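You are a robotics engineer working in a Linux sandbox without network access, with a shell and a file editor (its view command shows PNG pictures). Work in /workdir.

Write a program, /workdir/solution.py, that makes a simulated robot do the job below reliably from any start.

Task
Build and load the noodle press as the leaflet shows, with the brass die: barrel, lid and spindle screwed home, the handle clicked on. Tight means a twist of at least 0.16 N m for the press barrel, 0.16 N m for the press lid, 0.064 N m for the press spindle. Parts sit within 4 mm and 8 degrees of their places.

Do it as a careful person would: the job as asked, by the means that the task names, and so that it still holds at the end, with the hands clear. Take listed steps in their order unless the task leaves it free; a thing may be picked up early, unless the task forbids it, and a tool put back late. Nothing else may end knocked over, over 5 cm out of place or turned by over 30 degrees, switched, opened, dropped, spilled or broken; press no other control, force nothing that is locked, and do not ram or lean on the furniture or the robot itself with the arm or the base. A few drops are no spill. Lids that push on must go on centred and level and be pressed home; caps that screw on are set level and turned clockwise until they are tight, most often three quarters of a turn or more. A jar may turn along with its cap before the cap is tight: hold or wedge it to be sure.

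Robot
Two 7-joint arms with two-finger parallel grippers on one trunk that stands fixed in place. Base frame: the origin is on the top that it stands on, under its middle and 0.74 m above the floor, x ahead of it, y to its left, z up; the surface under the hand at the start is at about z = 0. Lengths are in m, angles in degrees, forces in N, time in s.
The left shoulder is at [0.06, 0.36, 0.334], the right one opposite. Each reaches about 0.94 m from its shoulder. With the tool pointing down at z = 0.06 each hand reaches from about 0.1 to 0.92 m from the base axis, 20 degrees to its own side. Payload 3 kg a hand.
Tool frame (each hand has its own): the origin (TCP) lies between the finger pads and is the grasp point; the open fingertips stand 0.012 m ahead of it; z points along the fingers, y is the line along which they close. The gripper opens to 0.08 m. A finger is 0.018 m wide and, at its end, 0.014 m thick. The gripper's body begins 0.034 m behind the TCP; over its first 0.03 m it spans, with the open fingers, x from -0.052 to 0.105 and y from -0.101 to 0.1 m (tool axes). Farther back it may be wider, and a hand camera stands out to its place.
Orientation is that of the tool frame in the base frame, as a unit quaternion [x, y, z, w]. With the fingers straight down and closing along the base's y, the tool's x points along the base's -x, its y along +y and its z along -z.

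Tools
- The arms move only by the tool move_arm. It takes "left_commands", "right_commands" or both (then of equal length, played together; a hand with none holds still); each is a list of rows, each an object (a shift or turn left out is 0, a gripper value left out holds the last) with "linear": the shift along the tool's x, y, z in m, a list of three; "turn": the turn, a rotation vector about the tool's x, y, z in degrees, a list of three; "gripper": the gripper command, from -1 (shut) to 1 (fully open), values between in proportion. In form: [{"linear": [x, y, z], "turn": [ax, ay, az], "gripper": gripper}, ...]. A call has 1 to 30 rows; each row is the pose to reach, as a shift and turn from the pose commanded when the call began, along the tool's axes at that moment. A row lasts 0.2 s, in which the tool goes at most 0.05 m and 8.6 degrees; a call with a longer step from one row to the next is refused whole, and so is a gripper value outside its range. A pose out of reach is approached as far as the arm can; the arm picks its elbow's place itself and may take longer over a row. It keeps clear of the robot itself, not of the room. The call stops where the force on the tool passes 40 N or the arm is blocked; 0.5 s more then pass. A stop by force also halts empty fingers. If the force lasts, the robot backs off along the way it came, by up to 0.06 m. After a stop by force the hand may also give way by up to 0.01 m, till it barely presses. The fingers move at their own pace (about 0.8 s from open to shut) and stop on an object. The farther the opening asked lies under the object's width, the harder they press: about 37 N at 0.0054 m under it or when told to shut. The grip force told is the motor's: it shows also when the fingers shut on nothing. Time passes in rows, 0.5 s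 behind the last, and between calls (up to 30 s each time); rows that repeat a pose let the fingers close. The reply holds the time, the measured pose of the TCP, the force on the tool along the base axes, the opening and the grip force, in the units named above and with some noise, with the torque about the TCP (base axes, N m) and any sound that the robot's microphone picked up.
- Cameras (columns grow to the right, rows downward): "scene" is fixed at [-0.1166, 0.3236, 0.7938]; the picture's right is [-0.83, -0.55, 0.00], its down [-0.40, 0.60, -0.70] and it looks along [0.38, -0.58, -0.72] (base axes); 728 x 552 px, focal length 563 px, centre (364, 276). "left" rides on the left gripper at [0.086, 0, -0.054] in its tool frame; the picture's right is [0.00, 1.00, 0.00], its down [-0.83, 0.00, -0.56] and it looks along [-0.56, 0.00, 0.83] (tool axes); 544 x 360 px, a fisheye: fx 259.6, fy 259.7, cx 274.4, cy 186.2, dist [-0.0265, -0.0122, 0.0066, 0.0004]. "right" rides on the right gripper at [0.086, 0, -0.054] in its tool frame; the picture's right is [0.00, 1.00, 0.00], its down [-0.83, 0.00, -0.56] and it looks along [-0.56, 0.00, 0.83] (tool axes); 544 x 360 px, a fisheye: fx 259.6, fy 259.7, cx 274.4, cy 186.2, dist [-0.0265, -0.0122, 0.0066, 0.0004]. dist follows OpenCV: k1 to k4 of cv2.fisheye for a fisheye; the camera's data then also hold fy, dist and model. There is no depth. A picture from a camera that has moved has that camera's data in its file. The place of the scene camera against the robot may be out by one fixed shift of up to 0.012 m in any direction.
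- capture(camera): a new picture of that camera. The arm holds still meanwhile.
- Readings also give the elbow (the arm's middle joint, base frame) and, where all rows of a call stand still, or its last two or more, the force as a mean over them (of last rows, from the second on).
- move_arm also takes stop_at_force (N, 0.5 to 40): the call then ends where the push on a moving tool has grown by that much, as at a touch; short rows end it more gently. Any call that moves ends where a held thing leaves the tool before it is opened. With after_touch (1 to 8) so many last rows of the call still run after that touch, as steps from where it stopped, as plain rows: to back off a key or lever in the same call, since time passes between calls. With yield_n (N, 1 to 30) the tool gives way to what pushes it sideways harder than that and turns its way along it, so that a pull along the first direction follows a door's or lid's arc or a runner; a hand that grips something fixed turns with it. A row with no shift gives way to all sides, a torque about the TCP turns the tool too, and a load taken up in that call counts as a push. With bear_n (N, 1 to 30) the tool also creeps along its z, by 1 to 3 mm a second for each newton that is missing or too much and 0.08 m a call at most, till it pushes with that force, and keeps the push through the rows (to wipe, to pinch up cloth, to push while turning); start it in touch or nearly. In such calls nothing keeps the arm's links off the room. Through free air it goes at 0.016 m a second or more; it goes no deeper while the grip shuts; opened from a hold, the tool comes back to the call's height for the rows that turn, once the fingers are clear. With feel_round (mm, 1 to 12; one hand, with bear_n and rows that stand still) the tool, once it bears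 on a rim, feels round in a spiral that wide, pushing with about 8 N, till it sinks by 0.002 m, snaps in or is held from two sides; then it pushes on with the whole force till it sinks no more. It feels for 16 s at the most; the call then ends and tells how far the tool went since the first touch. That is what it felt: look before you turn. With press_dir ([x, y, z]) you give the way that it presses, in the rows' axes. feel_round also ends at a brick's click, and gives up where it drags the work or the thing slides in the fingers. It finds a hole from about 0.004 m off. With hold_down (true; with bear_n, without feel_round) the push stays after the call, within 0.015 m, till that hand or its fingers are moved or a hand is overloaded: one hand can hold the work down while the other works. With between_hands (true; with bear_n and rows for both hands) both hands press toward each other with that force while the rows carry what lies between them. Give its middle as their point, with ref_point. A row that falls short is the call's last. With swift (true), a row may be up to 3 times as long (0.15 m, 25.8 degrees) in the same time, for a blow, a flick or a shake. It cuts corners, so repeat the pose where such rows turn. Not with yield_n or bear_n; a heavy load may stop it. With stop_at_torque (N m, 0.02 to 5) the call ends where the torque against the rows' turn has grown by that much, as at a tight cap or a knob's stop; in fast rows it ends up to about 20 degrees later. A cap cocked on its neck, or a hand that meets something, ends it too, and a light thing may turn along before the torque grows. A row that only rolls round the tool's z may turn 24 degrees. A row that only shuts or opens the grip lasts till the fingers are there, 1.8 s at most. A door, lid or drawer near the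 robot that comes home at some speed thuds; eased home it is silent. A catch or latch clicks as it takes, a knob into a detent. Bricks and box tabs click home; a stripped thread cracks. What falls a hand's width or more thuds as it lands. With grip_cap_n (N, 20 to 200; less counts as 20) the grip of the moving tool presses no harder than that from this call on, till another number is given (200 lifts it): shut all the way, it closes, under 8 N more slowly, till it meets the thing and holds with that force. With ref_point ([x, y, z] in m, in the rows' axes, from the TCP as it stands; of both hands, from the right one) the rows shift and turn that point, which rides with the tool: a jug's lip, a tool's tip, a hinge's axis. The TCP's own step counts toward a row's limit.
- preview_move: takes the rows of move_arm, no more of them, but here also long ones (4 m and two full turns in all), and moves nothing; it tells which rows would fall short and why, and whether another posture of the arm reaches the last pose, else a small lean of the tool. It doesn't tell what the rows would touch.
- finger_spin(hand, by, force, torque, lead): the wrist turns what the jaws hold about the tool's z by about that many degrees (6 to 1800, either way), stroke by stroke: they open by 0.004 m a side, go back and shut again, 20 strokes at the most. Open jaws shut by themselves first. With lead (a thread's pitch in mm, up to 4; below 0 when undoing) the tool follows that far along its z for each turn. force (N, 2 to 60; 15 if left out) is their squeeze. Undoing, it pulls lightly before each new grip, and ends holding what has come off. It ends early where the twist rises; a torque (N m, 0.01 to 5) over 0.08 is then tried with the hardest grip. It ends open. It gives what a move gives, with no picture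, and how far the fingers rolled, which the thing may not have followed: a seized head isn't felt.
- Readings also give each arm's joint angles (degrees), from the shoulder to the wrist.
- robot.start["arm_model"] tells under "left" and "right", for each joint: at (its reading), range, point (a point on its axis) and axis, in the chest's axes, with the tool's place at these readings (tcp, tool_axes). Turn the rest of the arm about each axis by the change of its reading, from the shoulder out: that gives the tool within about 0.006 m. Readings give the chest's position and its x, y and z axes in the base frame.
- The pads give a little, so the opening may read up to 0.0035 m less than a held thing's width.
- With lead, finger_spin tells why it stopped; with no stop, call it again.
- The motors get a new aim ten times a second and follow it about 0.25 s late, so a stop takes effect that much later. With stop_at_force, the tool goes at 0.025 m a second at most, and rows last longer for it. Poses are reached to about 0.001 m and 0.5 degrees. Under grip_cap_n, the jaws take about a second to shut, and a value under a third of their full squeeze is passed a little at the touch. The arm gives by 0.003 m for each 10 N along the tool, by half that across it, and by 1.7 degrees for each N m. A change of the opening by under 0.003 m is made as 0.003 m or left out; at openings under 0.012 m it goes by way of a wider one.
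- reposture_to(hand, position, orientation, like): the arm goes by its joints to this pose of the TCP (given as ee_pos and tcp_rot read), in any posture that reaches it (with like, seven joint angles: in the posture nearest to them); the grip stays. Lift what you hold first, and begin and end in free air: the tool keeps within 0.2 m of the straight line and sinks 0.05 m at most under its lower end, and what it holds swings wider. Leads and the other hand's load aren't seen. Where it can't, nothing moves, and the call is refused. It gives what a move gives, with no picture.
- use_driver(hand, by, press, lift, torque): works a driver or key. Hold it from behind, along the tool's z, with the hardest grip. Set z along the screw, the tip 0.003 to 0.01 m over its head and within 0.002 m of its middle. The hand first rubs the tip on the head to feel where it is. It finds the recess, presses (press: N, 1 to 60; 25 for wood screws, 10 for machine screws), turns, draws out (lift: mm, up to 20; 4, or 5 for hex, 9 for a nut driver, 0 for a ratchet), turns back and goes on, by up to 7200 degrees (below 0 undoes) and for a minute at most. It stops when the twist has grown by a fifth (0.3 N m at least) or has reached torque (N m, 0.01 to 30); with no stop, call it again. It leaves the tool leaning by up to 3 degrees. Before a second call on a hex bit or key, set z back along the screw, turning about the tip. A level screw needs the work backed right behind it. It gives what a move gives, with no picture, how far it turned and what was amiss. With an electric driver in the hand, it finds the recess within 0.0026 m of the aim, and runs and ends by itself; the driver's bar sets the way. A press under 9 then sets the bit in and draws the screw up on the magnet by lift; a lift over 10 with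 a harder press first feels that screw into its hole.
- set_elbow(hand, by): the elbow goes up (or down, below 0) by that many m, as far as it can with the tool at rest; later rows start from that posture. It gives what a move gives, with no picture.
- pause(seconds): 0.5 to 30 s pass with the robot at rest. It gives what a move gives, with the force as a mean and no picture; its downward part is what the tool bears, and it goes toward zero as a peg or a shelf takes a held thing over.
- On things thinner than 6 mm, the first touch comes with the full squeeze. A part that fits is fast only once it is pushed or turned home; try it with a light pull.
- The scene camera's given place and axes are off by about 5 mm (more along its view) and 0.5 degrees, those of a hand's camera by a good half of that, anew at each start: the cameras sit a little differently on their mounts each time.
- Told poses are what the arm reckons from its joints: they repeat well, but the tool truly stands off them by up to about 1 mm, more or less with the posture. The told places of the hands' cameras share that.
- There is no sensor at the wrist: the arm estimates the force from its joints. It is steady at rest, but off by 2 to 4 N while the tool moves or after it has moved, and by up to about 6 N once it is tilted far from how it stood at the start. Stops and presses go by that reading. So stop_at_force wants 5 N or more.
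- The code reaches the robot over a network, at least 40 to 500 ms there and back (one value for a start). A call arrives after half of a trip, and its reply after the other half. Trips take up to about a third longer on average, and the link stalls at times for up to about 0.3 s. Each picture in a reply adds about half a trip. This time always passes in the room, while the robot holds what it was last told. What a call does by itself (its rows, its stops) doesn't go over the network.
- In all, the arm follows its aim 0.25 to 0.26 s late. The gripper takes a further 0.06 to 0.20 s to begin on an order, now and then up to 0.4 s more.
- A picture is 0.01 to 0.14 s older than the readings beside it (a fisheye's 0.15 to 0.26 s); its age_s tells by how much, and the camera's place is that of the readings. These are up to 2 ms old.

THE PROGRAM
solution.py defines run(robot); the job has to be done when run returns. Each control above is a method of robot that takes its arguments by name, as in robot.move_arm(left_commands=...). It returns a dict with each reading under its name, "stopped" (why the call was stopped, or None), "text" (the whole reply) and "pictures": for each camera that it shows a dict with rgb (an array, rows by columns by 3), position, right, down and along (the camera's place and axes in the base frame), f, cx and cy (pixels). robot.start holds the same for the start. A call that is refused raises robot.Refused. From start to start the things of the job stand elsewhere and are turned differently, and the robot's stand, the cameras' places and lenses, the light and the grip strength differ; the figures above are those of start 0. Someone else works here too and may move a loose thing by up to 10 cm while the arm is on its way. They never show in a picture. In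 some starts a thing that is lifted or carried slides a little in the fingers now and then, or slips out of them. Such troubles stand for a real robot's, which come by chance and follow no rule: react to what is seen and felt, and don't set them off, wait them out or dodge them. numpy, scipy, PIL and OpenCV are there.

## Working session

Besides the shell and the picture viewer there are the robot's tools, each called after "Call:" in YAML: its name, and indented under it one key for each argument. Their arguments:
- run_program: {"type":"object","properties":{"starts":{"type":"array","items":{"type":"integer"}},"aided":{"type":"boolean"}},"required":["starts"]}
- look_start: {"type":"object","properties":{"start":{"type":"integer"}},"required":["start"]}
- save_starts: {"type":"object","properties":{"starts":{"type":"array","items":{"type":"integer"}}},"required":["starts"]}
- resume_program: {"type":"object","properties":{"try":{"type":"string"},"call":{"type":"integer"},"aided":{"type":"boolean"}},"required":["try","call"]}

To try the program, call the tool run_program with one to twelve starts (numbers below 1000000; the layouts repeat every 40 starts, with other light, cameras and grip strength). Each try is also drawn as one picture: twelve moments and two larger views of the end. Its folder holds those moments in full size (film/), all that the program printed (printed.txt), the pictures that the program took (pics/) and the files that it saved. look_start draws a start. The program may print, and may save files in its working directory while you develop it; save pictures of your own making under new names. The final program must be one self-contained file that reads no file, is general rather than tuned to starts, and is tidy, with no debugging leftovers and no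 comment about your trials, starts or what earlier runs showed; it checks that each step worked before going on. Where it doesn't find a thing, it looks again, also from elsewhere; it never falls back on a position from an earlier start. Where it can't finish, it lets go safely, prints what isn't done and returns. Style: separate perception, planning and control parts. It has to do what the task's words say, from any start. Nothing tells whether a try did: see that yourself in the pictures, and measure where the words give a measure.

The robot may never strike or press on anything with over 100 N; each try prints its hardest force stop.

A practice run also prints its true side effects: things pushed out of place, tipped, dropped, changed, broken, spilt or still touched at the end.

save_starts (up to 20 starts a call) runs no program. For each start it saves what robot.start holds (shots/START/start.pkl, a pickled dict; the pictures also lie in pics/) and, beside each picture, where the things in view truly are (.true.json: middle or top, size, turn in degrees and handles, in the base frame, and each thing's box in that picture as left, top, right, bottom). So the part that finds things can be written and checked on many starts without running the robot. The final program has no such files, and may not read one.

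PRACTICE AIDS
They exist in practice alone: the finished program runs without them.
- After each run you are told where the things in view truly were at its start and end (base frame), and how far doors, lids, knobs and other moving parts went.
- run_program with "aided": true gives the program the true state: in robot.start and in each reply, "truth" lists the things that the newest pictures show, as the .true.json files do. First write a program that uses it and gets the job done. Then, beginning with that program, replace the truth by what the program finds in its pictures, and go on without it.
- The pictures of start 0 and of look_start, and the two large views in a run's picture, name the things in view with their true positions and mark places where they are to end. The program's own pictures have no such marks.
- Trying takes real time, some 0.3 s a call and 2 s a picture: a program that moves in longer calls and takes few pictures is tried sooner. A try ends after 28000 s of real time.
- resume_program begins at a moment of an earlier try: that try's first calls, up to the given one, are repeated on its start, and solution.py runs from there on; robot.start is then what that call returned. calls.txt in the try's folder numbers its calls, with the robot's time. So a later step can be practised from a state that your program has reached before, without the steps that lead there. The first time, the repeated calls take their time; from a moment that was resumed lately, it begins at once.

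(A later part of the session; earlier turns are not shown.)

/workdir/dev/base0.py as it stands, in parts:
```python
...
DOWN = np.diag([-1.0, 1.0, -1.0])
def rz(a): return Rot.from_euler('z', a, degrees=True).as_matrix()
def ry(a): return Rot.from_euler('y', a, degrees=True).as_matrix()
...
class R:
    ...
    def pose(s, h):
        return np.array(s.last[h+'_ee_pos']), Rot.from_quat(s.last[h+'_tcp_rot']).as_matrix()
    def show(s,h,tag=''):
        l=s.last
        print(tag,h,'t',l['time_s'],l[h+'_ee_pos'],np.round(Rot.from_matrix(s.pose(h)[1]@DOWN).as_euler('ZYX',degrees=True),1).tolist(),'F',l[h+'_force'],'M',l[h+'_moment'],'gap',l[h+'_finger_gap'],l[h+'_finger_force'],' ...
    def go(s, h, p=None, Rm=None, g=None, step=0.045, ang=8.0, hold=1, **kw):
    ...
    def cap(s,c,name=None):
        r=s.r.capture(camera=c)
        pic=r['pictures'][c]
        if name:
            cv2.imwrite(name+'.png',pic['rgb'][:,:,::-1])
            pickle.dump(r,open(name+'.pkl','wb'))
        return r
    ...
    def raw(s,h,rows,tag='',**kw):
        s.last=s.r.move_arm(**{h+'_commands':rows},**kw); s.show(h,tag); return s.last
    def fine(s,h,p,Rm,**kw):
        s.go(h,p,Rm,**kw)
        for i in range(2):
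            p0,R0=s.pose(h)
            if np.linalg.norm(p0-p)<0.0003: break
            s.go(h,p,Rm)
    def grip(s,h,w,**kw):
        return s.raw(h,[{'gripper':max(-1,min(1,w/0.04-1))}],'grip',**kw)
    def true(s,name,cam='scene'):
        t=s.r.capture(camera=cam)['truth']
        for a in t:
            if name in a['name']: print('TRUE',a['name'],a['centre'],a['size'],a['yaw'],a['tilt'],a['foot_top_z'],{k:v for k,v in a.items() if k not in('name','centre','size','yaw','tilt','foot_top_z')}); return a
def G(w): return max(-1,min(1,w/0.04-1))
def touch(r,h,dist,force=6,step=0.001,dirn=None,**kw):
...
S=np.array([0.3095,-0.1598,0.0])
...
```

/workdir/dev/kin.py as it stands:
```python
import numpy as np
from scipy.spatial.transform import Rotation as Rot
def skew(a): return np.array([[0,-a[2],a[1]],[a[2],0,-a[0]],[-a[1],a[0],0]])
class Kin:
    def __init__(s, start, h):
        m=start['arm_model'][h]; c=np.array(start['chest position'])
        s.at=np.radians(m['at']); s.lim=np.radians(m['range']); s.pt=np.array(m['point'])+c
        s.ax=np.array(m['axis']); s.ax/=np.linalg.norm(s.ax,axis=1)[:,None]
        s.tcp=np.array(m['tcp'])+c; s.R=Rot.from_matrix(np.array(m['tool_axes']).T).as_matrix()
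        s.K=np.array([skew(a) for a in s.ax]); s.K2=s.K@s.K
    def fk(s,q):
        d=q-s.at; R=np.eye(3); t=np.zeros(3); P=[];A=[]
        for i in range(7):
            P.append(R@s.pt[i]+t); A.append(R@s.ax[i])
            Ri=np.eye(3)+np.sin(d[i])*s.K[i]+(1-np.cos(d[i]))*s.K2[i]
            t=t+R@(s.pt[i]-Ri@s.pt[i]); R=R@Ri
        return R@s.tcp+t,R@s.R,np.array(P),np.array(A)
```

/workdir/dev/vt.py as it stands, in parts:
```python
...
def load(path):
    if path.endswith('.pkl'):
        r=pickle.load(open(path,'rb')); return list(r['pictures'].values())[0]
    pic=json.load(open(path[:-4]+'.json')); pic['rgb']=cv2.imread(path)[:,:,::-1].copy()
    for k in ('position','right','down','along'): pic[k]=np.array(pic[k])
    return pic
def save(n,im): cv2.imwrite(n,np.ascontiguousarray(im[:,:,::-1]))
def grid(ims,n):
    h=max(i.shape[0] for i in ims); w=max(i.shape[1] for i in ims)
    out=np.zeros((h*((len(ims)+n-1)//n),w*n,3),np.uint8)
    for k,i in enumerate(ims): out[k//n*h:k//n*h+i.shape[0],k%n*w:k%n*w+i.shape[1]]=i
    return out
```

Call:
resume_program:
  try: "017_start0"
  call: 380
  aided: true

```text
start 0: the program ran to its end; ended at 719 s after 25 calls; force stops 0; side effects: np spindle is still touched; picture: runs/018_start0/film.png
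truly, at the start (base frame, m): brass vermicelli die middle [0.134, 0.054, 0.007], turned -128.0 degrees; rice dough roll middle [0.38, 0.066, 0.034], turned 111.0 degrees; press piston middle [0.14, -0.108, 0.012], turned 167.0 degrees; press barrel middle [0.367, -0.062, 0.027], turned 86.0 degrees; press lid middle [0.225, -0.331, 0.019], turned 156.0 degrees; press spindle middle [0.353, -0.299, 0.056], turned -58.0 degrees; press handle middle [0.439, -0.402, 0.012], turned 172.0 degrees; leaflet middle [0.583, -0.124, 0.133], turned -91.0 degrees; dough saucer middle [0.38, 0.066, 0.007], turned 111.0 degrees; spindle block middle [0.353, -0.299, 0.015], turned 122.0 degrees
truly, at the end (base frame, m): press barrel middle [0.31, -0.16, 0.108], turned 180.0 degrees; press lid middle [0.31, -0.16, 0.162], turned -136.0 degrees; press spindle middle [0.31, -0.16, 0.217], turned -7.0 degrees; press handle middle [0.439, -0.402, 0.012], turned 172.0 degrees; spindle block middle [0.353, -0.298, 0.015], turned 122.0 degrees; leaflet middle [0.583, -0.124, 0.133], turned -91.0 degrees; dough saucer middle [0.38, 0.066, 0.007], turned 111.0 degrees; steel ribbon die middle [0.26, 0.08, 0.007], turned -90.0 degrees
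t hand out of reach, approached as far as the arm can': 'row 5 (row 5: the arm is stretched; short by 0.03 m and 5.0 degrees)'}
 left t 700.0 [0.4173, -0.3581, 0.2221] [179.5, 0.3, 0.3] F [0.1, -0.3, -0.2] M [-0.09, -0.23, -0.03] gap 0.0497 0.1 STOP  {'left hand out of reach, approached as far as the arm can': 'row 1 (row 1: the arm is stretched; short by 0.032 m and 2.0 degrees)'}
 left t 703.4 [0.4195, -0.3626, 0.1798] [178.1, 0.3, 0.3] F [-0.1, -0.9, 0.0] M [-0.05, -0.14, -0.06] gap 0.0497 0.0 STOP  {'left hand out of reach, approached as far as the arm can': 'row 1 (row 1: the arm is stretched; short by 0.025 m and 1.0 degrees)'}
grip left t 705.3 [0.4196, -0.3624, 0.1796] [178.1, 0.4, 0.5] F [-0.1, -0.8, 0.0] M [-0.05, -0.15, -0.06] gap 0.0 29.0 STOP  {}
TRUE press handle [0.439, -0.402, 0.012] [0.148, 0.026, 0.023] 172.0 0 [0.0, 0.023] {}
TRUE press handle [0.439, -0.402, 0.012] [0.148, 0.026, 0.023] 172.0 0 [0.0, 0.023] {}
 left t 713.6 [0.3094, -0.1598, 0.288] [-89.9, -0.2, -0.1] F [1.6, -0.5, 0.2] M [-0.17, 0.06, 0.05] gap 0.0 29.0 STOP  {}
TRUE press handle [0.439, -0.402, 0.012] [0.148, 0.026, 0.023] 172.0 0 [0.0, 0.023] {}
touch left t 718.0 [0.3098, -0.16, 0.2786] [-89.9, -0.2, -0.1] F [0.9, -0.3, 0.4] M [-0.02, -0.01, 0.16] gap 0.0 28.6 STOP stopped in row 14 (left hand): the force on the tool changed by as much as was asked; the commanded pose now lies on the row's line, as far along as the tool got {}
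TRUE press handle [0.439, -0.402, 0.012] [0.148, 0.026, 0.023] 172.0 0 [0.0, 0.023] {}
time_s: 718.0
left_ee_pos: [0.3098, -0.16, 0.2786]
left_tcp_rot: [0.707, 0.708, -0.002, 0.001]
left_force: [0.9, -0.3, 0.4]
left_moment: [-0.02, -0.01, 0.16]
left_finger_gap: 0.0
left_finger_force: 28.6
left_joint angles: [62.5, 7.9, 1.9, 116.7, -0.1, 55.2, -25.5]
left_elbow: [0.1149, 0.248, 0.636]
right_ee_pos: [-0.0486, -0.9275, 0.3586]
right_tcp_rot: [0.302, 0.953, -0.014, 0.022]
right_force: [1.1, 0.1, -0.4]
right_moment: [-0.03, 0.13, -0.12]
right_finger_gap: 0.037
right_finger_force: 0.0
right_joint angles: [0.4, -29.5, -90.5, 109.8, -29.5, 70.0, -45.4]
right_elbow: [-0.0962, -0.444, 0.6091]
left joints allow a turn about the tool's z of: [180.0, -140.0]
chest position: [0.0001, 0.0001, 0.334]
chest axes: [[1.0, 0.0, 0.0], [0.0, 1.0, 0.0], [0.0, 0.0, 1.0]]
stops so far: 2, the hardest at 40 N
stopped in row 14 (left hand): the force on the tool changed by as much as was asked; the commanded pose now lies on the row's line, as far along as the tool got
```

```bash
cd /workdir; cat dev/base0.py > solution.py; cat dev/kin.py >> solution.py; cat >> solution.py <<'EOF'

def run(robot):
    r=R(robot); r.last=robot.pause(seconds=0.5); h='left'
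    r.go(h,[0.33,-0.1,0.36]); r.go(h,[0.35,0.3,0.36],rz(-150)@DOWN); r.show(h)
    st=pickle.load(open('/workdir/shots/0/start.pkl','rb'))
    kr=Kin(st,'right'); h='right'
    q=np.radians([-10,-20,0,130,0,70,-10]); p,Rm,_,_=kr.fk(q)
    r.last=robot.reposture_to(hand='right',position=p.tolist(),orientation=Rot.from_matrix(Rm).as_quat().tolist(),like=np.degrees(q).tolist()); r.show('right','unpark'); print(r.last['right_joint angles'])
    R1=rz(-8)@DOWN
    r.go(h,[0.439,-0.402,0.3],R1,g=G(0.05)); r.show(h)
    r.fine(h,np.array([0.439,-0.402,0.07]),R1); r.cap(h,'hpre'); r.show(h)
    r.fine(h,np.array([0.439,-0.402,0.0145]),R1); r.show(h); r.cap(h,'hpre2')
    r.grip(h,0.0,grip_cap_n=40); r.cap(h,'hgrip');r.true('handle',h)
    r.go(h,[0.439,-0.402,0.32]); r.true('handle',h); r.cap(h,'hheld')
    Rm=rz(90)@DOWN
    r.go(h,[S[0],S[1],0.32],Rm)
    r.fine(h,np.array([S[0],S[1],0.288]),Rm); r.show(h); r.true('handle',h); r.cap(h,'hover')
    touch(r,h,0.03); r.true('handle',h); r.cap(h,'htouch')
    print(r.last['text'])
EOF
```

```text
(no output)
```

Call:
resume_program:
  try: "017_start0"
  call: 380
  aided: true

```text
start 0: the program ran to its end; ended at 724 s after 27 calls; force stops 0; side effects: np spindle is still touched; picture: runs/019_start0/film.png
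truly, at the start (base frame, m): brass vermicelli die middle [0.134, 0.054, 0.007], turned -128.0 degrees; rice dough roll middle [0.38, 0.066, 0.034], turned 111.0 degrees; press piston middle [0.14, -0.108, 0.012], turned 167.0 degrees; press barrel middle [0.367, -0.062, 0.027], turned 86.0 degrees; press lid middle [0.225, -0.331, 0.019], turned 156.0 degrees; press spindle middle [0.353, -0.299, 0.056], turned -58.0 degrees; press handle middle [0.439, -0.402, 0.012], turned 172.0 degrees; leaflet middle [0.583, -0.124, 0.133], turned -91.0 degrees; dough saucer middle [0.38, 0.066, 0.007], turned 111.0 degrees; spindle block middle [0.353, -0.299, 0.015], turned 122.0 degrees
truly, at the end (base frame, m): press barrel middle [0.31, -0.16, 0.108], turned 180.0 degrees; press lid middle [0.31, -0.16, 0.162], turned -136.0 degrees; press spindle middle [0.31, -0.16, 0.217], turned -7.0 degrees; press handle middle [0.443, -0.377, 0.013], turned 174.0 degrees; spindle block middle [0.353, -0.298, 0.015], turned 122.0 degrees; leaflet middle [0.583, -0.124, 0.133], turned -91.0 degrees; inner cap middle [0.39, 0.335, 0.007], turned -90.0 degrees; dough saucer middle [0.38, 0.066, 0.007], turned 111.0 degrees; steel ribbon die middle [0.26, 0.08, 0.007], turned -90.0 degrees; brass inner crown middle [0.39, 0.415, 0.01], turned -90.0 degrees; gas knob middle [0.475, 0.33, 0.014], turned -135.0 degrees; gas knob middle [0.475, 0.405, 0.014], turned -55.0 degrees; ring cap middle [0.275, 0.45, 0.005], turned -90.0 degrees; wok ring middle [0.45, 0.55, 0.019], turned -65.0 degrees
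  {}
[-9.8, -20.2, -0.1, 130.3, -0.1, 69.7, -9.7]
 right t 700.4 [0.4384, -0.4017, 0.3003] [-7.6, 0.4, 0.1] F [1.8, -1.1, -0.2] M [0.12, 0.13, -0.05] gap 0.05 0.2 STOP  {}
 right t 704.8 [0.4388, -0.4018, 0.0689] [-8.1, 0.0, 0.0] F [1.4, -0.3, 0.8] M [0.2, 0.08, -0.03] gap 0.05 0.1 STOP  {}
 right t 708.9 [0.4388, -0.4023, 0.0145] [-8.1, 0.1, -0.0] F [0.8, -0.3, -1.4] M [-0.01, 0.17, -0.05] gap 0.05 0.1 STOP  {}
grip right t 710.7 [0.4388, -0.4023, 0.0145] [-8.1, 0.1, -0.0] F [0.8, -0.5, -1.2] M [0.05, 0.14, -0.05] gap 0.0251 36.7 STOP  {}
TRUE press handle [0.439, -0.402, 0.012] [0.148, 0.026, 0.023] 172.0 0 [0.0, 0.023] {}
 right t 712.9 [0.4382, -0.4014, 0.1846] [-8.1, -0.5, 0.0] F [0.9, -0.5, 0.2] M [0.06, 0.06, -0.09] gap 0.0 28.2 STOP stopped in row 4 (right hand): the held thing left the tool; the commanded pose is now the measured one {}
TRUE press handle [0.443, -0.377, 0.013] [0.148, 0.026, 0.023] 174.0 90 [0.0, 0.026] {}
 right t 719.5 [0.3096, -0.16, 0.2881] [90.0, -0.2, -0.2] F [1.2, 0.0, 0.2] M [0.13, 0.18, 0.01] gap 0.0 28.6 STOP  {}
TRUE press handle [0.443, -0.377, 0.013] [0.148, 0.026, 0.023] 174.0 90 [-0.002, 0.028] {}
touch right t 723.6 [0.31, -0.1599, 0.2787] [90.0, -0.2, -0.2] F [1.7, -0.3, 0.9] M [0.1, 0.13, 0.03] gap 0.0 28.7 STOP stopped in row 12 (right hand): the force on the tool changed by as much as was asked; the commanded pose now lies on the row's line, as far along as the tool got {}
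TRUE press handle [0.443, -0.377, 0.013] [0.148, 0.026, 0.023] 174.0 90 [-0.002, 0.028] {}
time_s: 723.6
left_ee_pos: [0.349, 0.3002, 0.3611]
left_tcp_rot: [0.966, 0.258, 0.002, -0.001]
left_force: [0.6, -1.8, 0.2]
left_moment: [0.0, -0.17, 0.16]
left_finger_gap: 0.0799
left_finger_force: 0.0
left_joint angles: [-17.4, -53.8, 24.0, 155.5, 19.5, 76.3, -157.4]
left_elbow: [-0.1312, 0.265, 0.582]
right_ee_pos: [0.31, -0.1599, 0.2787]
right_tcp_rot: [-0.707, 0.707, 0.0, 0.002]
right_force: [1.7, -0.3, 0.9]
right_moment: [0.1, 0.13, 0.03]
right_finger_gap: 0.0
right_finger_force: 28.7
right_joint angles: [31.7, -38.9, 7.2, 162.6, 5.5, 55.9, -55.8]
right_elbow: [-0.0601, -0.422, 0.631]
right joints allow a turn about the tool's z of: [220.0, -210.0]
chest position: [0.0001, 0.0001, 0.334]
chest axes: [[1.0, 0.0, 0.0], [0.0, 1.0, 0.0], [0.0, 0.0, 1.0]]
stops so far: 2, the hardest at 40 N
stopped in row 12 (right hand): the force on the tool changed by as much as was asked; the commanded pose now lies on the row's line, as far along as the tool got
```

```bash
cd /workdir; sed -n 381,400p runs/019_start0/calls.txt; cat dev/base0.py > solution.py; cat >> solution.py <<'EOF'

def run(robot):
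    r=R(robot); r.last=robot.pause(seconds=0.5); h='right'; r.show(h)
    r.grip(h,0.0,grip_cap_n=200); r.cap(h,'hgrip');r.true('handle',h)
    for z in (0.03,0.06,0.1,0.2,0.32):
        r.go(h,[0.439,-0.402,z],step=0.02); r.show(h); r.true('handle',h)
    r.cap(h,'hheld')
EOF
python3 -c "
import sys; sys.path.insert(0,'dev')
from vt import *
ims=[load('runs/019_start0/%s.pkl'%n)['rgb'] for n in ['hpre','hpre2','hgrip','hheld']]
save('v/a.png',cv2.resize(grid(ims,2),None,fx=1.5,fy=1.5,interpolation=cv2.INTER_CUBIC))
"
```

```text
381 691.2 s pause
382 692.5 s move_arm
383 695.3 s move_arm
384 698.8 s reposture_to
385 700.4 s move_arm
386 702.5 s move_arm
387 703.7 s move_arm
388 704.8 s move_arm
389 705.1 s capture
390 706.6 s move_arm
391 707.8 s move_arm
392 708.9 s move_arm
393 709.2 s capture
394 710.7 s move_arm
395 710.9 s capture
396 711.3 s capture
397 712.9 s move_arm
398 713.1 s capture
399 713.5 s capture
400 717.2 s move_arm
```

View /workdir/v/a.png

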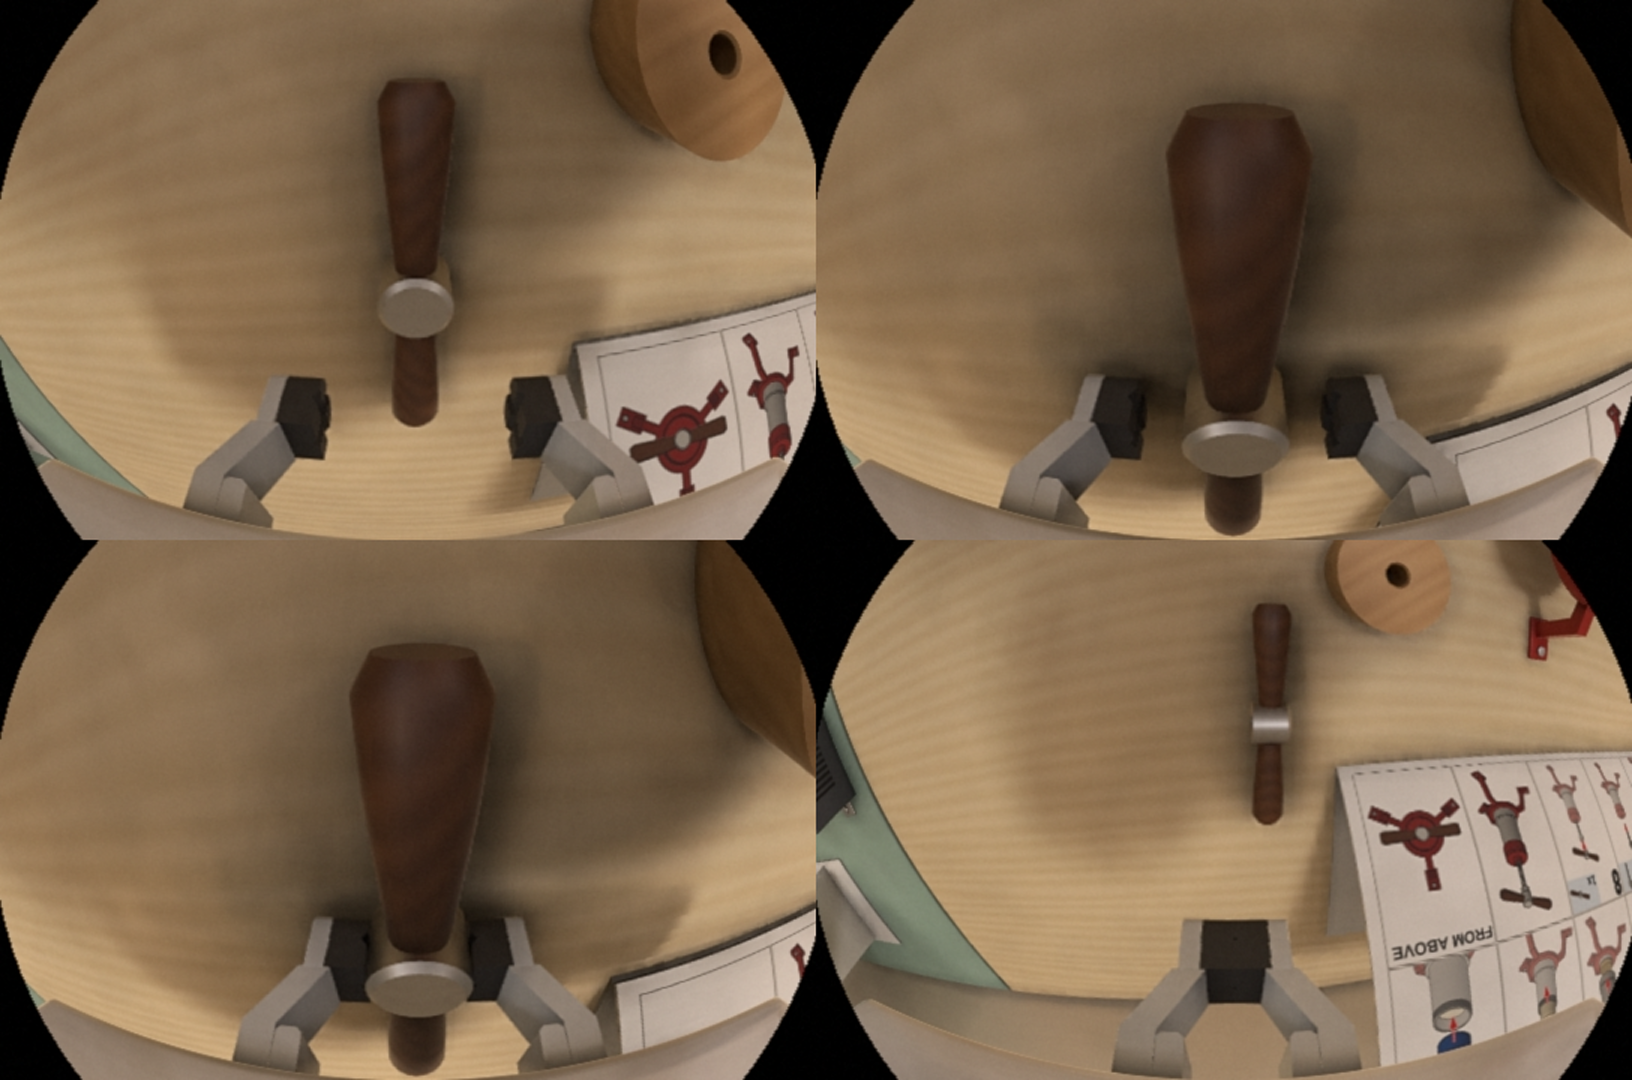

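Call:
resume_program:
  try: "019_start0"
  call: 393
  aided: true

```text
start 0: the program ran to its end; ended at 724 s after 15 calls; force stops 0; side effects: np handle is still touched; picture: runs/020_start0/film.png
truly, at the start (base frame, m): brass vermicelli die middle [0.134, 0.054, 0.007], turned -128.0 degrees; rice dough roll middle [0.38, 0.066, 0.034], turned 111.0 degrees; press piston middle [0.14, -0.108, 0.012], turned 167.0 degrees; press barrel middle [0.367, -0.062, 0.027], turned 86.0 degrees; press lid middle [0.225, -0.331, 0.019], turned 156.0 degrees; press spindle middle [0.353, -0.299, 0.056], turned -58.0 degrees; press handle middle [0.439, -0.402, 0.012], turned 172.0 degrees; leaflet middle [0.583, -0.124, 0.133], turned -91.0 degrees; dough saucer middle [0.38, 0.066, 0.007], turned 111.0 degrees; spindle block middle [0.353, -0.299, 0.015], turned 122.0 degrees
truly, at the end (base frame, m): press barrel middle [0.31, -0.16, 0.108], turned 180.0 degrees; press lid middle [0.31, -0.16, 0.162], turned -136.0 degrees; press spindle middle [0.31, -0.16, 0.217], turned -7.0 degrees; press handle middle [0.439, -0.401, 0.317], turned 172.0 degrees; spindle block middle [0.353, -0.298, 0.015], turned 122.0 degrees; inner cap middle [0.39, 0.335, 0.007], turned -90.0 degrees; brass inner crown middle [0.39, 0.415, 0.01], turned -90.0 degrees; gas knob middle [0.475, 0.33, 0.014], turned -135.0 degrees; gas knob middle [0.475, 0.405, 0.014], turned -55.0 degrees; leaflet middle [0.583, -0.124, 0.133], turned -91.0 degrees; ring cap middle [0.275, 0.45, 0.005], turned -90.0 degrees; steel ribbon die middle [0.26, 0.08, 0.007], turned -90.0 degrees; dough saucer middle [0.38, 0.066, 0.007], turned 111.0 degrees; wok ring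 middle [0.45, 0.55, 0.019], turned -65.0 degrees
 right t 710.6 [0.439, -0.4022, 0.0147] [-8.1, 0.1, -0.0] F [0.6, 0.0, -1.3] M [-0.02, 0.15, -0.06] gap 0.05 0.0 STOP  {}
grip right t 711.9 [0.4389, -0.4022, 0.0146] [-8.1, 0.1, -0.0] F [0.6, -0.2, -1.3] M [-0.03, 0.16, -0.02] gap 0.0251 37.1 STOP  {}
TRUE press handle [0.439, -0.402, 0.012] [0.148, 0.026, 0.023] 172.0 0 [0.0, 0.023] {}
 right t 713.9 [0.4393, -0.4022, 0.0301] [-8.1, -0.1, 0.0] F [0.7, 0.2, -1.1] M [0.11, 0.12, -0.14] gap 0.0251 37.6 STOP  {}
TRUE press handle [0.439, -0.402, 0.027] [0.148, 0.026, 0.023] 172.0 0 [0.015, 0.039] {}
 right t 715.6 [0.4386, -0.4018, 0.0597] [-8.1, -0.1, 0.0] F [0.2, -1.2, -1.6] M [0.08, 0.07, -0.12] gap 0.0251 36.5 STOP  {}
TRUE press handle [0.438, -0.402, 0.057] [0.148, 0.026, 0.023] 172.0 0 [0.045, 0.068] {}
 right t 717.6 [0.439, -0.4024, 0.1005] [-8.1, -0.1, 0.0] F [-0.2, 0.0, -1.6] M [0.14, -0.03, 0.0] gap 0.0251 37.1 STOP  {}
TRUE press handle [0.439, -0.402, 0.098] [0.148, 0.026, 0.023] 172.0 0 [0.086, 0.109] {}
 right t 720.0 [0.4383, -0.4017, 0.1999] [-8.1, -0.1, 0.0] F [-0.1, -0.9, -1.2] M [0.12, 0.01, -0.15] gap 0.0251 37.2 STOP  {}
TRUE press handle [0.438, -0.402, 0.197] [0.148, 0.026, 0.023] 172.0 0 [0.185, 0.209] {}
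 right t 722.8 [0.4388, -0.4016, 0.3197] [-8.1, -0.1, 0.1] F [1.7, -1.4, -0.9] M [0.26, 0.19, -0.1] gap 0.0251 37.2 STOP  {}
TRUE press handle [0.439, -0.401, 0.317] [0.148, 0.026, 0.023] 172.0 0 [0.305, 0.328] {}
```

```bash
cd /workdir; tail -1 runs/020_start0/calls.txt; cat dev/base0.py > solution.py; cat >> solution.py <<'EOF'

def run(robot):
    r=R(robot); r.last=robot.pause(seconds=0.5); h='right'; r.show(h)
    Rm=rz(90)@DOWN
    r.go(h,[S[0],S[1],0.32],Rm)
    r.fine(h,np.array([S[0],S[1],0.288]),Rm); r.show(h); r.true('handle',h); r.cap(h,'hover')
    touch(r,h,0.03); r.true('handle',h); r.cap(h,'htouch')
    touch(r,h,0.012,force=15); r.true('handle',h)
    touch(r,h,0.012,force=30); r.true('handle',h)
    print(r.last['text'][-300:])
    r.raw(h,[{'linear':[0,0,-0.001*i]} for i in range(1,8)],'pull',stop_at_force=6); r.true('handle',h)
    r.grip(h,0.05); r.go(h,[S[0],S[1],0.33]); r.true('handle',h); r.cap(h,'hdone')
EOF
```

```text
408 723.4 s capture
```

Call:
resume_program:
  try: "020_start0"
  call: 408
  aided: true

```text
start 0: the program ran to its end; ended at 752 s after 20 calls; force stops 0; side effects: none; picture: runs/021_start0/film.png
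truly, at the start (base frame, m): brass vermicelli die middle [0.134, 0.054, 0.007], turned -128.0 degrees; rice dough roll middle [0.38, 0.066, 0.034], turned 111.0 degrees; press piston middle [0.14, -0.108, 0.012], turned 167.0 degrees; press barrel middle [0.367, -0.062, 0.027], turned 86.0 degrees; press lid middle [0.225, -0.331, 0.019], turned 156.0 degrees; press spindle middle [0.353, -0.299, 0.056], turned -58.0 degrees; press handle middle [0.439, -0.402, 0.012], turned 172.0 degrees; leaflet middle [0.583, -0.124, 0.133], turned -91.0 degrees; dough saucer middle [0.38, 0.066, 0.007], turned 111.0 degrees; spindle block middle [0.353, -0.299, 0.015], turned 122.0 degrees
truly, at the end (base frame, m): press barrel middle [0.31, -0.16, 0.108], turned 180.0 degrees; press lid middle [0.31, -0.16, 0.162], turned -136.0 degrees; press spindle middle [0.31, -0.16, 0.217], turned -7.0 degrees; press handle middle [0.31, -0.16, 0.264], turned -90.0 degrees; spindle block middle [0.353, -0.298, 0.015], turned 122.0 degrees; inner cap middle [0.39, 0.335, 0.007], turned -90.0 degrees; leaflet middle [0.583, -0.124, 0.133], turned -91.0 degrees; brass inner crown middle [0.39, 0.415, 0.01], turned -90.0 degrees; gas knob middle [0.475, 0.33, 0.014], turned -135.0 degrees; gas knob middle [0.475, 0.405, 0.014], turned -55.0 degrees; ring cap middle [0.275, 0.45, 0.005], turned -90.0 degrees; dough saucer middle [0.38, 0.066, 0.007], turned 111.0 degrees; steel ribbon die middle [0.26, 0.08, 0.007], turned -90.0 degrees; wok ring middle [0.45, 0.55, 0.019], turned -65.0 degrees
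 right t 724.8 [0.439, -0.4015, 0.3197] [-8.1, -0.1, 0.0] F [1.7, -1.1, -1.0] M [0.22, 0.2, -0.13] gap 0.0251 37.1 STOP  {}
 right t 731.8 [0.3103, -0.1594, 0.2879] [89.7, 0.0, 0.2] F [0.6, -0.4, 0.0] M [0.08, 0.07, 0.05] gap 0.0251 36.3 STOP  {}
TRUE press handle [0.31, -0.16, 0.285] [0.148, 0.026, 0.023] -90.0 0 [0.273, 0.297] {}
touch right t 738.2 [0.3101, -0.1593, 0.2686] [89.7, 0.1, 0.1] F [0.5, -0.3, 1.5] M [0.11, 0.13, -0.09] gap 0.0251 36.7 STOP stopped in row 23 (right hand): the force on the tool changed by as much as was asked; the commanded pose now lies on the row's line, as far along as the tool got {}
TRUE press handle [0.31, -0.16, 0.266] [0.148, 0.026, 0.023] -90.0 0 [0.254, 0.277] {}
touch right t 741.3 [0.3104, -0.1591, 0.2686] [89.7, -0.1, 0.1] F [0.5, 0.1, 1.6] M [-0.01, 0.09, -0.04] gap 0.0251 36.8 STOP stopped in row 8 (right hand): the force on the tool changed by as much as was asked; the commanded pose now lies on the row's line, as far along as the tool got {}
TRUE press handle [0.31, -0.159, 0.266] [0.148, 0.026, 0.023] -90.0 0 [0.254, 0.277] {}
touch right t 744.8 [0.3105, -0.1591, 0.2673] [89.7, -0.2, 0.0] F [-4.2, -5.4, 24.9] M [0.05, 0.23, 0.02] gap 0.0251 36.9 STOP  {'heard': 'snap'}
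TRUE press handle [0.31, -0.159, 0.264] [0.148, 0.026, 0.023] -90.0 0 [0.253, 0.276] {}
.5, 8.3, 163.6, 6.5, 53.8, -56.1]
right_elbow: [-0.056, -0.4151, 0.634]
right joints allow a turn about the tool's z of: [220.0, -210.0]
chest position: [0.0, 0.0001, 0.334]
chest axes: [[1.0, 0.0, 0.0003], [0.0, 1.0, -0.0001], [-0.0003, 0.0001, 1.0]]
heard: snap
stops so far: 2, the hardest at 40 N
pull right t 747.4 [0.3105, -0.1591, 0.2673] [89.7, -0.2, 0.0] F [-2.1, -2.8, 10.4] M [0.18, 0.07, 0.01] gap 0.0251 37.1 STOP  {}
TRUE press handle [0.31, -0.16, 0.264] [0.148, 0.026, 0.023] -90.0 0 [0.253, 0.276] {}
grip right t 749.5 [0.3103, -0.1593, 0.2673] [89.7, -0.3, 0.0] F [1.2, 0.6, -0.1] M [0.11, 0.1, -0.01] gap 0.0502 0.1 STOP  {}
TRUE press handle [0.31, -0.16, 0.264] [0.148, 0.026, 0.023] -90.0 0 [0.253, 0.276] {}
```

```bash
cd /workdir; grep -n spin runs/017_start0/calls.txt; cat dev/base0.py > solution.py; cat >> solution.py <<'EOF'

def yaws(r):
    t=r.r.capture(camera='scene')['truth']
    print('   ',[(a['name'][6:],a['yaw'],a['foot_top_z'][0]) for a in t if a['name'] in('press spindle','press lid','press barrel')])
def run(robot):
    r=R(robot); r.last=robot.pause(seconds=0.5); h='left'; r.show(h); yaws(r)
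    for tq in (0.064,0.12,0.12,0.2,0.3,0.5,0.8,1.2):
        print(tq); r.last=robot.finger_spin(hand=h,by=120,force=15,torque=tq,lead=4)
        print('  ',r.last['time_s'],r.last['stopped'],r.last.get('fingers rolled'),r.last.get('strokes'),r.last.get('heard')); yaws(r)
EOF
```

```text
109:109 147.4 s finger_spin
112:112 157.1 s finger_spin
115:115 183.9 s finger_spin
118:118 208.7 s finger_spin
121:121 232.2 s finger_spin
328:328 567.2 s finger_spin
374:374 685.8 s finger_spin
```

Call:
resume_program:
  try: "017_start0"
  call: 374
  aided: true

```text
start 0: the program ran to its end; ended at 808 s after 18 calls; force stops 0; side effects: none; picture: runs/022_start0/film.png
truly, at the start (base frame, m): brass vermicelli die middle [0.134, 0.054, 0.007], turned -128.0 degrees; rice dough roll middle [0.38, 0.066, 0.034], turned 111.0 degrees; press piston middle [0.14, -0.108, 0.012], turned 167.0 degrees; press barrel middle [0.367, -0.062, 0.027], turned 86.0 degrees; press lid middle [0.225, -0.331, 0.019], turned 156.0 degrees; press spindle middle [0.353, -0.299, 0.056], turned -58.0 degrees; press handle middle [0.439, -0.402, 0.012], turned 172.0 degrees; leaflet middle [0.583, -0.124, 0.133], turned -91.0 degrees; dough saucer middle [0.38, 0.066, 0.007], turned 111.0 degrees; spindle block middle [0.353, -0.299, 0.015], turned 122.0 degrees
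truly, at the end (base frame, m): press barrel middle [0.31, -0.16, 0.108], turned 180.0 degrees; press lid middle [0.31, -0.16, 0.162], turned -136.0 degrees; press spindle middle [0.31, -0.16, 0.217], turned -7.0 degrees; press handle middle [0.439, -0.402, 0.012], turned 172.0 degrees; spindle block middle [0.353, -0.298, 0.015], turned 122.0 degrees; leaflet middle [0.583, -0.124, 0.133], turned -91.0 degrees; dough saucer middle [0.38, 0.066, 0.007], turned 111.0 degrees; steel ribbon die middle [0.26, 0.08, 0.007], turned -90.0 degrees
 left t 687.1 [0.3106, -0.1593, 0.247] [141.4, -0.2, -0.2] F [1.2, -1.4, -1.0] M [0.1, 0.02, -0.04] gap 0.0316 0.1 STOP  {}
    [('barrel', 180.0, 0.062), ('lid', -136.0, 0.143), ('spindle', -7.0, 0.167)]
0.064
   698.7 the twist at the wrist rose to the torque asked for 0.0 2 None
    [('barrel', 180.0, 0.062), ('lid', -136.0, 0.143), ('spindle', -7.0, 0.167)]
0.12
   710.6 the twist at the wrist rose to the torque asked for 0.0 2 None
    [('barrel', 180.0, 0.062), ('lid', -136.0, 0.143), ('spindle', -7.0, 0.167)]
0.12
   722.8 the twist at the wrist rose to the torque asked for 0.0 2 None
    [('barrel', 180.0, 0.062), ('lid', -136.0, 0.143), ('spindle', -7.0, 0.167)]
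0.2
   735.1 the twist at the wrist rose to the torque asked for 0.0 2 None
    [('barrel', 180.0, 0.062), ('lid', -136.0, 0.143), ('spindle', -7.0, 0.167)]
0.3
   747.5 the twist at the wrist rose to the torque asked for 2.0 2 None
    [('barrel', 180.0, 0.062), ('lid', -136.0, 0.143), ('spindle', -7.0, 0.167)]
0.5
   764.1 None 120.0 2 None
    [('barrel', 180.0, 0.062), ('lid', -136.0, 0.143), ('spindle', -7.0, 0.167)]
0.8
   785.8 None 120.0 2 None
    [('barrel', 180.0, 0.062), ('lid', -136.0, 0.143), ('spindle', -7.0, 0.167)]
1.2
   807.4 None 120.0 2 None
    [('barrel', 180.0, 0.062), ('lid', -136.0, 0.143), ('spindle', -7.0, 0.167)]
```

```bash
cd /workdir; cat dev/base0.py > solution.py; cat >> solution.py <<'EOF'

def yaws(r):
    t=r.r.capture(camera='scene')['truth']
    print('   ',[(a['name'][6:],a['yaw'],a['foot_top_z'][0]) for a in t if a['name'] in('press spindle','press lid','press barrel')])
def run(robot):
    r=R(robot); r.last=robot.pause(seconds=0.5); h='left'; r.show(h); yaws(r)
    for by,tq in ((-30,0.05),(-30,0.09),(-30,0.12),(-30,0.16),(-30,0.2),(-30,0.25),(-30,0.3),(-30,0.4),(300,0.4),(60,0.6),(60,0.9),(60,1.3)):
        print(by,tq); r.last=robot.finger_spin(hand=h,by=by,force=20,torque=tq,lead=3*np.sign(by))
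        print('  ',r.last['time_s'],r.last['stopped'],r.last.get('fingers rolled'),r.last.get('strokes'),r.last.get('heard')); yaws(r)
EOF
```

```text
(no output)
```

Call:
resume_program:
  try: "017_start0"
  call: 328
  aided: true

```text
start 0: the program ran to its end; ended at 568 s after 26 calls; force stops 8, the hardest at 46 N; side effects: none; picture: runs/023_start0/film.png
truly, at the start (base frame, m): brass vermicelli die middle [0.134, 0.054, 0.007], turned -128.0 degrees; rice dough roll middle [0.38, 0.066, 0.034], turned 111.0 degrees; press piston middle [0.14, -0.108, 0.012], turned 167.0 degrees; press barrel middle [0.367, -0.062, 0.027], turned 86.0 degrees; press lid middle [0.225, -0.331, 0.019], turned 156.0 degrees; press spindle middle [0.353, -0.299, 0.056], turned -58.0 degrees; press handle middle [0.439, -0.402, 0.012], turned 172.0 degrees; leaflet middle [0.583, -0.124, 0.133], turned -91.0 degrees; dough saucer middle [0.38, 0.066, 0.007], turned 111.0 degrees; spindle block middle [0.353, -0.299, 0.015], turned 122.0 degrees
truly, at the end (base frame, m): rice dough roll middle [0.379, 0.068, 0.034], turned 112.0 degrees; press piston middle [0.14, -0.108, 0.012], turned 167.0 degrees; press barrel middle [0.31, -0.16, 0.108], turned -177.0 degrees; press lid middle [0.225, -0.331, 0.019], turned 156.0 degrees; press spindle middle [0.353, -0.299, 0.056], turned -58.0 degrees; press handle middle [0.439, -0.402, 0.012], turned 172.0 degrees; steel ribbon die middle [0.26, 0.08, 0.007], turned -90.0 degrees; dough saucer middle [0.38, 0.067, 0.007], turned 112.0 degrees; leaflet middle [0.583, -0.124, 0.133], turned -91.0 degrees; spindle block middle [0.353, -0.299, 0.015], turned 122.0 degrees; inner cap middle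 [0.39, 0.335, 0.007], turned -90.0 degrees
 left t 535.9 [0.2714, 0.0213, 0.299] [-51.8, 1.3, 1.0] F [-0.4, -1.3, 0.4] M [-0.1, -0.07, 0.28] gap 0.0 28.2 STOP  {}
    [('barrel', -177.0, 0.062), ('lid', 156.0, 0.0), ('spindle', -58.0, 0.006)]
-30 0.05
   538.6 the jaws are shut, and hold nothing 0.0 0 None
    [('barrel', -177.0, 0.062), ('lid', 156.0, 0.0), ('spindle', -58.0, 0.006)]
-30 0.09
   541.2 the jaws are shut, and hold nothing 0.0 0 None
    [('barrel', -177.0, 0.062), ('lid', 156.0, 0.0), ('spindle', -58.0, 0.006)]
-30 0.12
   543.8 the jaws are shut, and hold nothing 0.0 0 None
    [('barrel', -177.0, 0.062), ('lid', 156.0, 0.0), ('spindle', -58.0, 0.006)]
-30 0.16
   546.5 the jaws are shut, and hold nothing 0.0 0 None
    [('barrel', -177.0, 0.062), ('lid', 156.0, 0.0), ('spindle', -58.0, 0.006)]
-30 0.2
   549.2 the jaws are shut, and hold nothing 0.0 0 None
    [('barrel', -177.0, 0.062), ('lid', 156.0, 0.0), ('spindle', -58.0, 0.006)]
-30 0.25
   551.8 the jaws are shut, and hold nothing 0.0 0 None
    [('barrel', -177.0, 0.062), ('lid', 156.0, 0.0), ('spindle', -58.0, 0.006)]
-30 0.3
   554.5 the jaws are shut, and hold nothing 0.0 0 None
    [('barrel', -177.0, 0.062), ('lid', 156.0, 0.0), ('spindle', -58.0, 0.006)]
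-30 0.4
   557.1 the jaws are shut, and hold nothing 0.0 0 None
    [('barrel', -177.0, 0.062), ('lid', 156.0, 0.0), ('spindle', -58.0, 0.006)]
300 0.4
   559.8 the jaws are shut, and hold nothing 0.0 0 None
    [('barrel', -177.0, 0.062), ('lid', 156.0, 0.0), ('spindle', -58.0, 0.006)]
60 0.6
   562.4 the jaws are shut, and hold nothing 0.0 0 None
    [('barrel', -177.0, 0.062), ('lid', 156.0, 0.0), ('spindle', -58.0, 0.006)]
60 0.9
   565.0 the jaws are shut, and hold nothing 0.0 0 None
    [('barrel', -177.0, 0.062), ('lid', 156.0, 0.0), ('spindle', -58.0, 0.006)]
60 1.3
   567.6 the jaws are shut, and hold nothing 0.0 0 None
    [('barrel', -177.0, 0.062), ('lid', 156.0, 0.0), ('spindle', -58.0, 0.006)]
```

```bash
cd /workdir; ls runs | tail -3; cat dev/base0.py > solution.py; cat >> solution.py <<'EOF'

def yaws(r):
    t=r.r.capture(camera='scene')['truth']
    print('   ',[(a['name'][6:],a['yaw'],a['foot_top_z'][0]) for a in t if a['name'] in('press spindle','press lid','press barrel')])
def run(robot):
    r=R(robot); r.last=robot.pause(seconds=0.5); h='left'; r.show(h); yaws(r)
    Rm=rz(-120)@DOWN
    r.go(h,[0.3103,-0.1595,0.24],Rm,g=1); r.fine(h,np.array([0.3103,-0.1595,0.164]),Rm); r.show(h)
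    for by,tq in ((-30,0.09),(-30,0.12),(-30,0.16),(-30,0.2),(-30,0.25),(-30,0.3),(-30,0.4),(300,0.4),(60,0.6),(60,0.9),(60,1.3)):
        print(by,tq); r.last=robot.finger_spin(hand=h,by=by,force=20,torque=tq,lead=3*int(np.sign(by)))
        print('  ',r.last['time_s'],r.last['stopped'],r.last.get('fingers rolled'),r.last.get('strokes'),r.last.get('heard')); yaws(r)
EOF
```

```text
021_start0
022_start0
023_start0
```

Call:
resume_program:
  try: "014_start0"
  call: 334
  aided: true

```text
start 0: the program ran to its end; ended at 677 s after 27 calls; force stops 8, the hardest at 46 N; side effects: none; picture: runs/024_start0/film.png
truly, at the start (base frame, m): brass vermicelli die middle [0.134, 0.054, 0.007], turned -128.0 degrees; rice dough roll middle [0.38, 0.066, 0.034], turned 111.0 degrees; press piston middle [0.14, -0.108, 0.012], turned 167.0 degrees; press barrel middle [0.367, -0.062, 0.027], turned 86.0 degrees; press lid middle [0.225, -0.331, 0.019], turned 156.0 degrees; press spindle middle [0.353, -0.299, 0.056], turned -58.0 degrees; press handle middle [0.439, -0.402, 0.012], turned 172.0 degrees; leaflet middle [0.583, -0.124, 0.133], turned -91.0 degrees; dough saucer middle [0.38, 0.066, 0.007], turned 111.0 degrees; spindle block middle [0.353, -0.299, 0.015], turned 122.0 degrees
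truly, at the end (base frame, m): rice dough roll middle [0.379, 0.068, 0.034], turned 112.0 degrees; press piston middle [0.14, -0.108, 0.012], turned 167.0 degrees; press barrel middle [0.31, -0.16, 0.108], turned -179.0 degrees; press lid middle [0.225, -0.331, 0.019], turned 156.0 degrees; press spindle middle [0.353, -0.299, 0.056], turned -58.0 degrees; press handle middle [0.439, -0.402, 0.012], turned 172.0 degrees; spindle block middle [0.353, -0.299, 0.015], turned 122.0 degrees; leaflet middle [0.583, -0.124, 0.133], turned -91.0 degrees; dough saucer middle [0.38, 0.067, 0.007], turned 112.0 degrees; steel ribbon die middle [0.26, 0.08, 0.007], turned -90.0 degrees
 left t 539.9 [0.2735, 0.0187, 0.3852] [-51.7, 1.7, 0.9] F [0.6, -0.8, -0.8] M [0.04, -0.1, 0.0] gap 0.0799 0.1 STOP  {}
    [('barrel', -177.0, 0.062), ('lid', 156.0, 0.0), ('spindle', -58.0, 0.006)]
 left t 545.6 [0.3101, -0.1593, 0.164] [-119.7, -0.3, 0.1] F [1.3, -0.7, 1.3] M [-0.07, -0.16, -0.05] gap 0.0799 0.0 STOP  {}
-30 0.09
   558.6 the twist at the wrist rose to the torque asked for 0.0 2 None
    [('barrel', -179.0, 0.062), ('lid', 156.0, 0.0), ('spindle', -58.0, 0.006)]
-30 0.12
   571.1 the twist at the wrist rose to the torque asked for 0.0 2 None
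    [('barrel', -179.0, 0.062), ('lid', 156.0, 0.0), ('spindle', -58.0, 0.006)]
-30 0.16
   583.9 the twist at the wrist rose to the torque asked for 0.0 2 None
    [('barrel', -179.0, 0.062), ('lid', 156.0, 0.0), ('spindle', -58.0, 0.006)]
-30 0.2
   596.7 the twist at the wrist rose to the torque asked for -1.0 2 None
    [('barrel', -176.0, 0.062), ('lid', 156.0, 0.0), ('spindle', -58.0, 0.006)]
-30 0.25
   610.0 the twist at the wrist rose to the torque asked for -2.0 2 None
    [('barrel', -171.0, 0.062), ('lid', 156.0, 0.0), ('spindle', -58.0, 0.006)]
-30 0.3
   617.5 None -30.0 1 None
    [('barrel', -143.0, 0.063), ('lid', 156.0, 0.0), ('spindle', -58.0, 0.006)]
-30 0.4
   624.5 None -30.0 1 None
    [('barrel', -113.0, 0.063), ('lid', 156.0, 0.0), ('spindle', -58.0, 0.006)]
300 0.4
   646.8 None 300.0 3 None
    [('barrel', -179.0, 0.062), ('lid', 156.0, 0.0), ('spindle', -58.0, 0.006)]
60 0.6
   655.3 None 60.0 1 None
    [('barrel', -179.0, 0.062), ('lid', 156.0, 0.0), ('spindle', -58.0, 0.006)]
60 0.9
   662.9 None 60.0 1 None
    [('barrel', -179.0, 0.062), ('lid', 156.0, 0.0), ('spindle', -58.0, 0.006)]
60 1.3
   676.7 None 60.0 1 None
    [('barrel', -179.0, 0.062), ('lid', 156.0, 0.0), ('spindle', -58.0, 0.006)]
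```

```bash
cd /workdir; cat dev/base0.py > solution.py; cat dev/kin.py >> solution.py; cat >> solution.py <<'EOF'

def post(r,h,q):
    k=Kin(r.r.start,h); p,Rm,_,_=k.fk(np.radians(q))
    r.last=r.r.reposture_to(hand=h,position=p.tolist(),orientation=Rot.from_matrix(Rm).as_quat().tolist(),like=list(map(float,q))); r.show(h,'post'); print(r.last[h+'_joint angles'])
def run(robot):
    r=R(robot)
    print(json.dumps(robot.start['arm_model']['left']))
    r.go('left',[0.4,0.25,0.38])
    # left camera looks along -y
    Rl=rz(-90)@ry(-56)@DOWN
    r.go('left',[0.4,0.08,0.33],Rl); r.show('left')
    log={}
    for yaw in (0,90,45,-90):
        for g in (1,-0.25):
            r.go('right',[0.4,-0.3,0.3],rz(yaw)@DOWN,g=g,hold=5); r.cap('left','h%d_%d'%(yaw,g>0)); log['h%d_%d'%(yaw,g>0)]=r.pose('right')
    pickle.dump(log,open('log.pkl','wb'))
    r.go('right',[0.4,-0.45,0.36],rz(0)@DOWN)
    r.go('right',[0.3,-0.7,0.36],rz(-90)@ry(-30)@DOWN); r.cap('right','roomR')
    r.go('left',[0.4,0.25,0.38],rz(0)@DOWN)
    r.go('left',[0.3,0.7,0.36],rz(90)@ry(-30)@DOWN); r.cap('left','roomL')
    r.go('left',[0.35,0.3,0.36],rz(0)@DOWN)
    r.go('left',[0.42,0.0,0.3],rz(-135)@ry(-20)@DOWN); r.cap('left','baseR')
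    r.go('left',[0.40,0.0,0.2],rz(-179)@ry(-30)@DOWN); r.cap('left','pole')
EOF
```

```text
(no output)
```

Call:
run_program:
  starts: [0]
  aided: true

```text
start 0: the program ran to its end; ended at 58 s after 29 calls; force stops 0; side effects: none; picture: runs/025_start0/film.png
truly, at the start (base frame, m): brass vermicelli die middle [0.134, 0.054, 0.007], turned -128.0 degrees; rice dough roll middle [0.38, 0.066, 0.034], turned 111.0 degrees; press piston middle [0.14, -0.108, 0.012], turned 167.0 degrees; press barrel middle [0.367, -0.062, 0.027], turned 86.0 degrees; press lid middle [0.225, -0.331, 0.019], turned 156.0 degrees; press spindle middle [0.353, -0.299, 0.056], turned -58.0 degrees; press handle middle [0.439, -0.402, 0.012], turned 172.0 degrees; leaflet middle [0.583, -0.124, 0.133], turned -91.0 degrees; dough saucer middle [0.38, 0.066, 0.007], turned 111.0 degrees; spindle block middle [0.353, -0.299, 0.015], turned 122.0 degrees
truly, at the end (base frame, m): brass vermicelli die middle [0.134, 0.054, 0.007], turned -128.0 degrees; rice dough roll middle [0.38, 0.066, 0.034], turned 111.0 degrees; press piston middle [0.14, -0.108, 0.012], turned 167.0 degrees; press barrel middle [0.367, -0.062, 0.027], turned 86.0 degrees; press lid middle [0.225, -0.331, 0.019], turned 156.0 degrees; press spindle middle [0.353, -0.299, 0.056], turned -58.0 degrees; press handle middle [0.439, -0.402, 0.012], turned 172.0 degrees; dough saucer middle [0.38, 0.066, 0.007], turned 111.0 degrees; leaflet middle [0.583, -0.124, 0.133], turned -91.0 degrees; steel ribbon die middle [0.26, 0.08, 0.007], turned -90.0 degrees; spindle block middle [0.353, -0.299, 0.015], turned 122.0 degrees; inner cap middle [0.39, 0.335, 0.007], turned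 -90.0 degrees
{"at": [31.72, 17.79, 9.68, 93.69, -3.14, 68.81, 42.2], "range": [[-164.0, 164.0], [-99.0, 99.0], [-164.0, 164.0], [6.0, 174.0], [-164.0, 164.0], [-33.0, 179.0], [-209.0, 119.0]], "point": [[0.06, 0.36, 0.0], [0.06, 0.36, 0.0], [0.1421, 0.3092, 0.3009], [0.2007, 0.2567, 0.2761], [0.4915, 0.0002, 0.2139], [0.4915, 0.0002, 0.2139], [0.5568, -0.0588, 0.1069]], "axis": [[0.0, 0.0, -1.0], [0.5258, 0.8506, 0.0], [-0.2599, 0.1607, -0.9522], [0.6545, 0.7543, -0.0514], [-0.6918, 0.6249, 0.3619], [0.6702, 0.7422, -0.0003], [0.0006, -0.0001, 1.0]], "slides": [false, false, false, false, false, false, false], "tcp": [0.5567, -0.0588, 0.0069], "tool_axes": [[-1.0, -0.0021, 0.0006], [-0.0021, 1.0, 0.0001], [-0.0006, 0.0001, -1.0]]}
 left t 6.2 [0.4007, 0.0803, 0.3304] [-90.1, -56.1, 0.1] F [0.9, -0.2, -1.5] M [-0.07, -0.24, -0.32] gap 0.0799 0.0 STOP  {}
```

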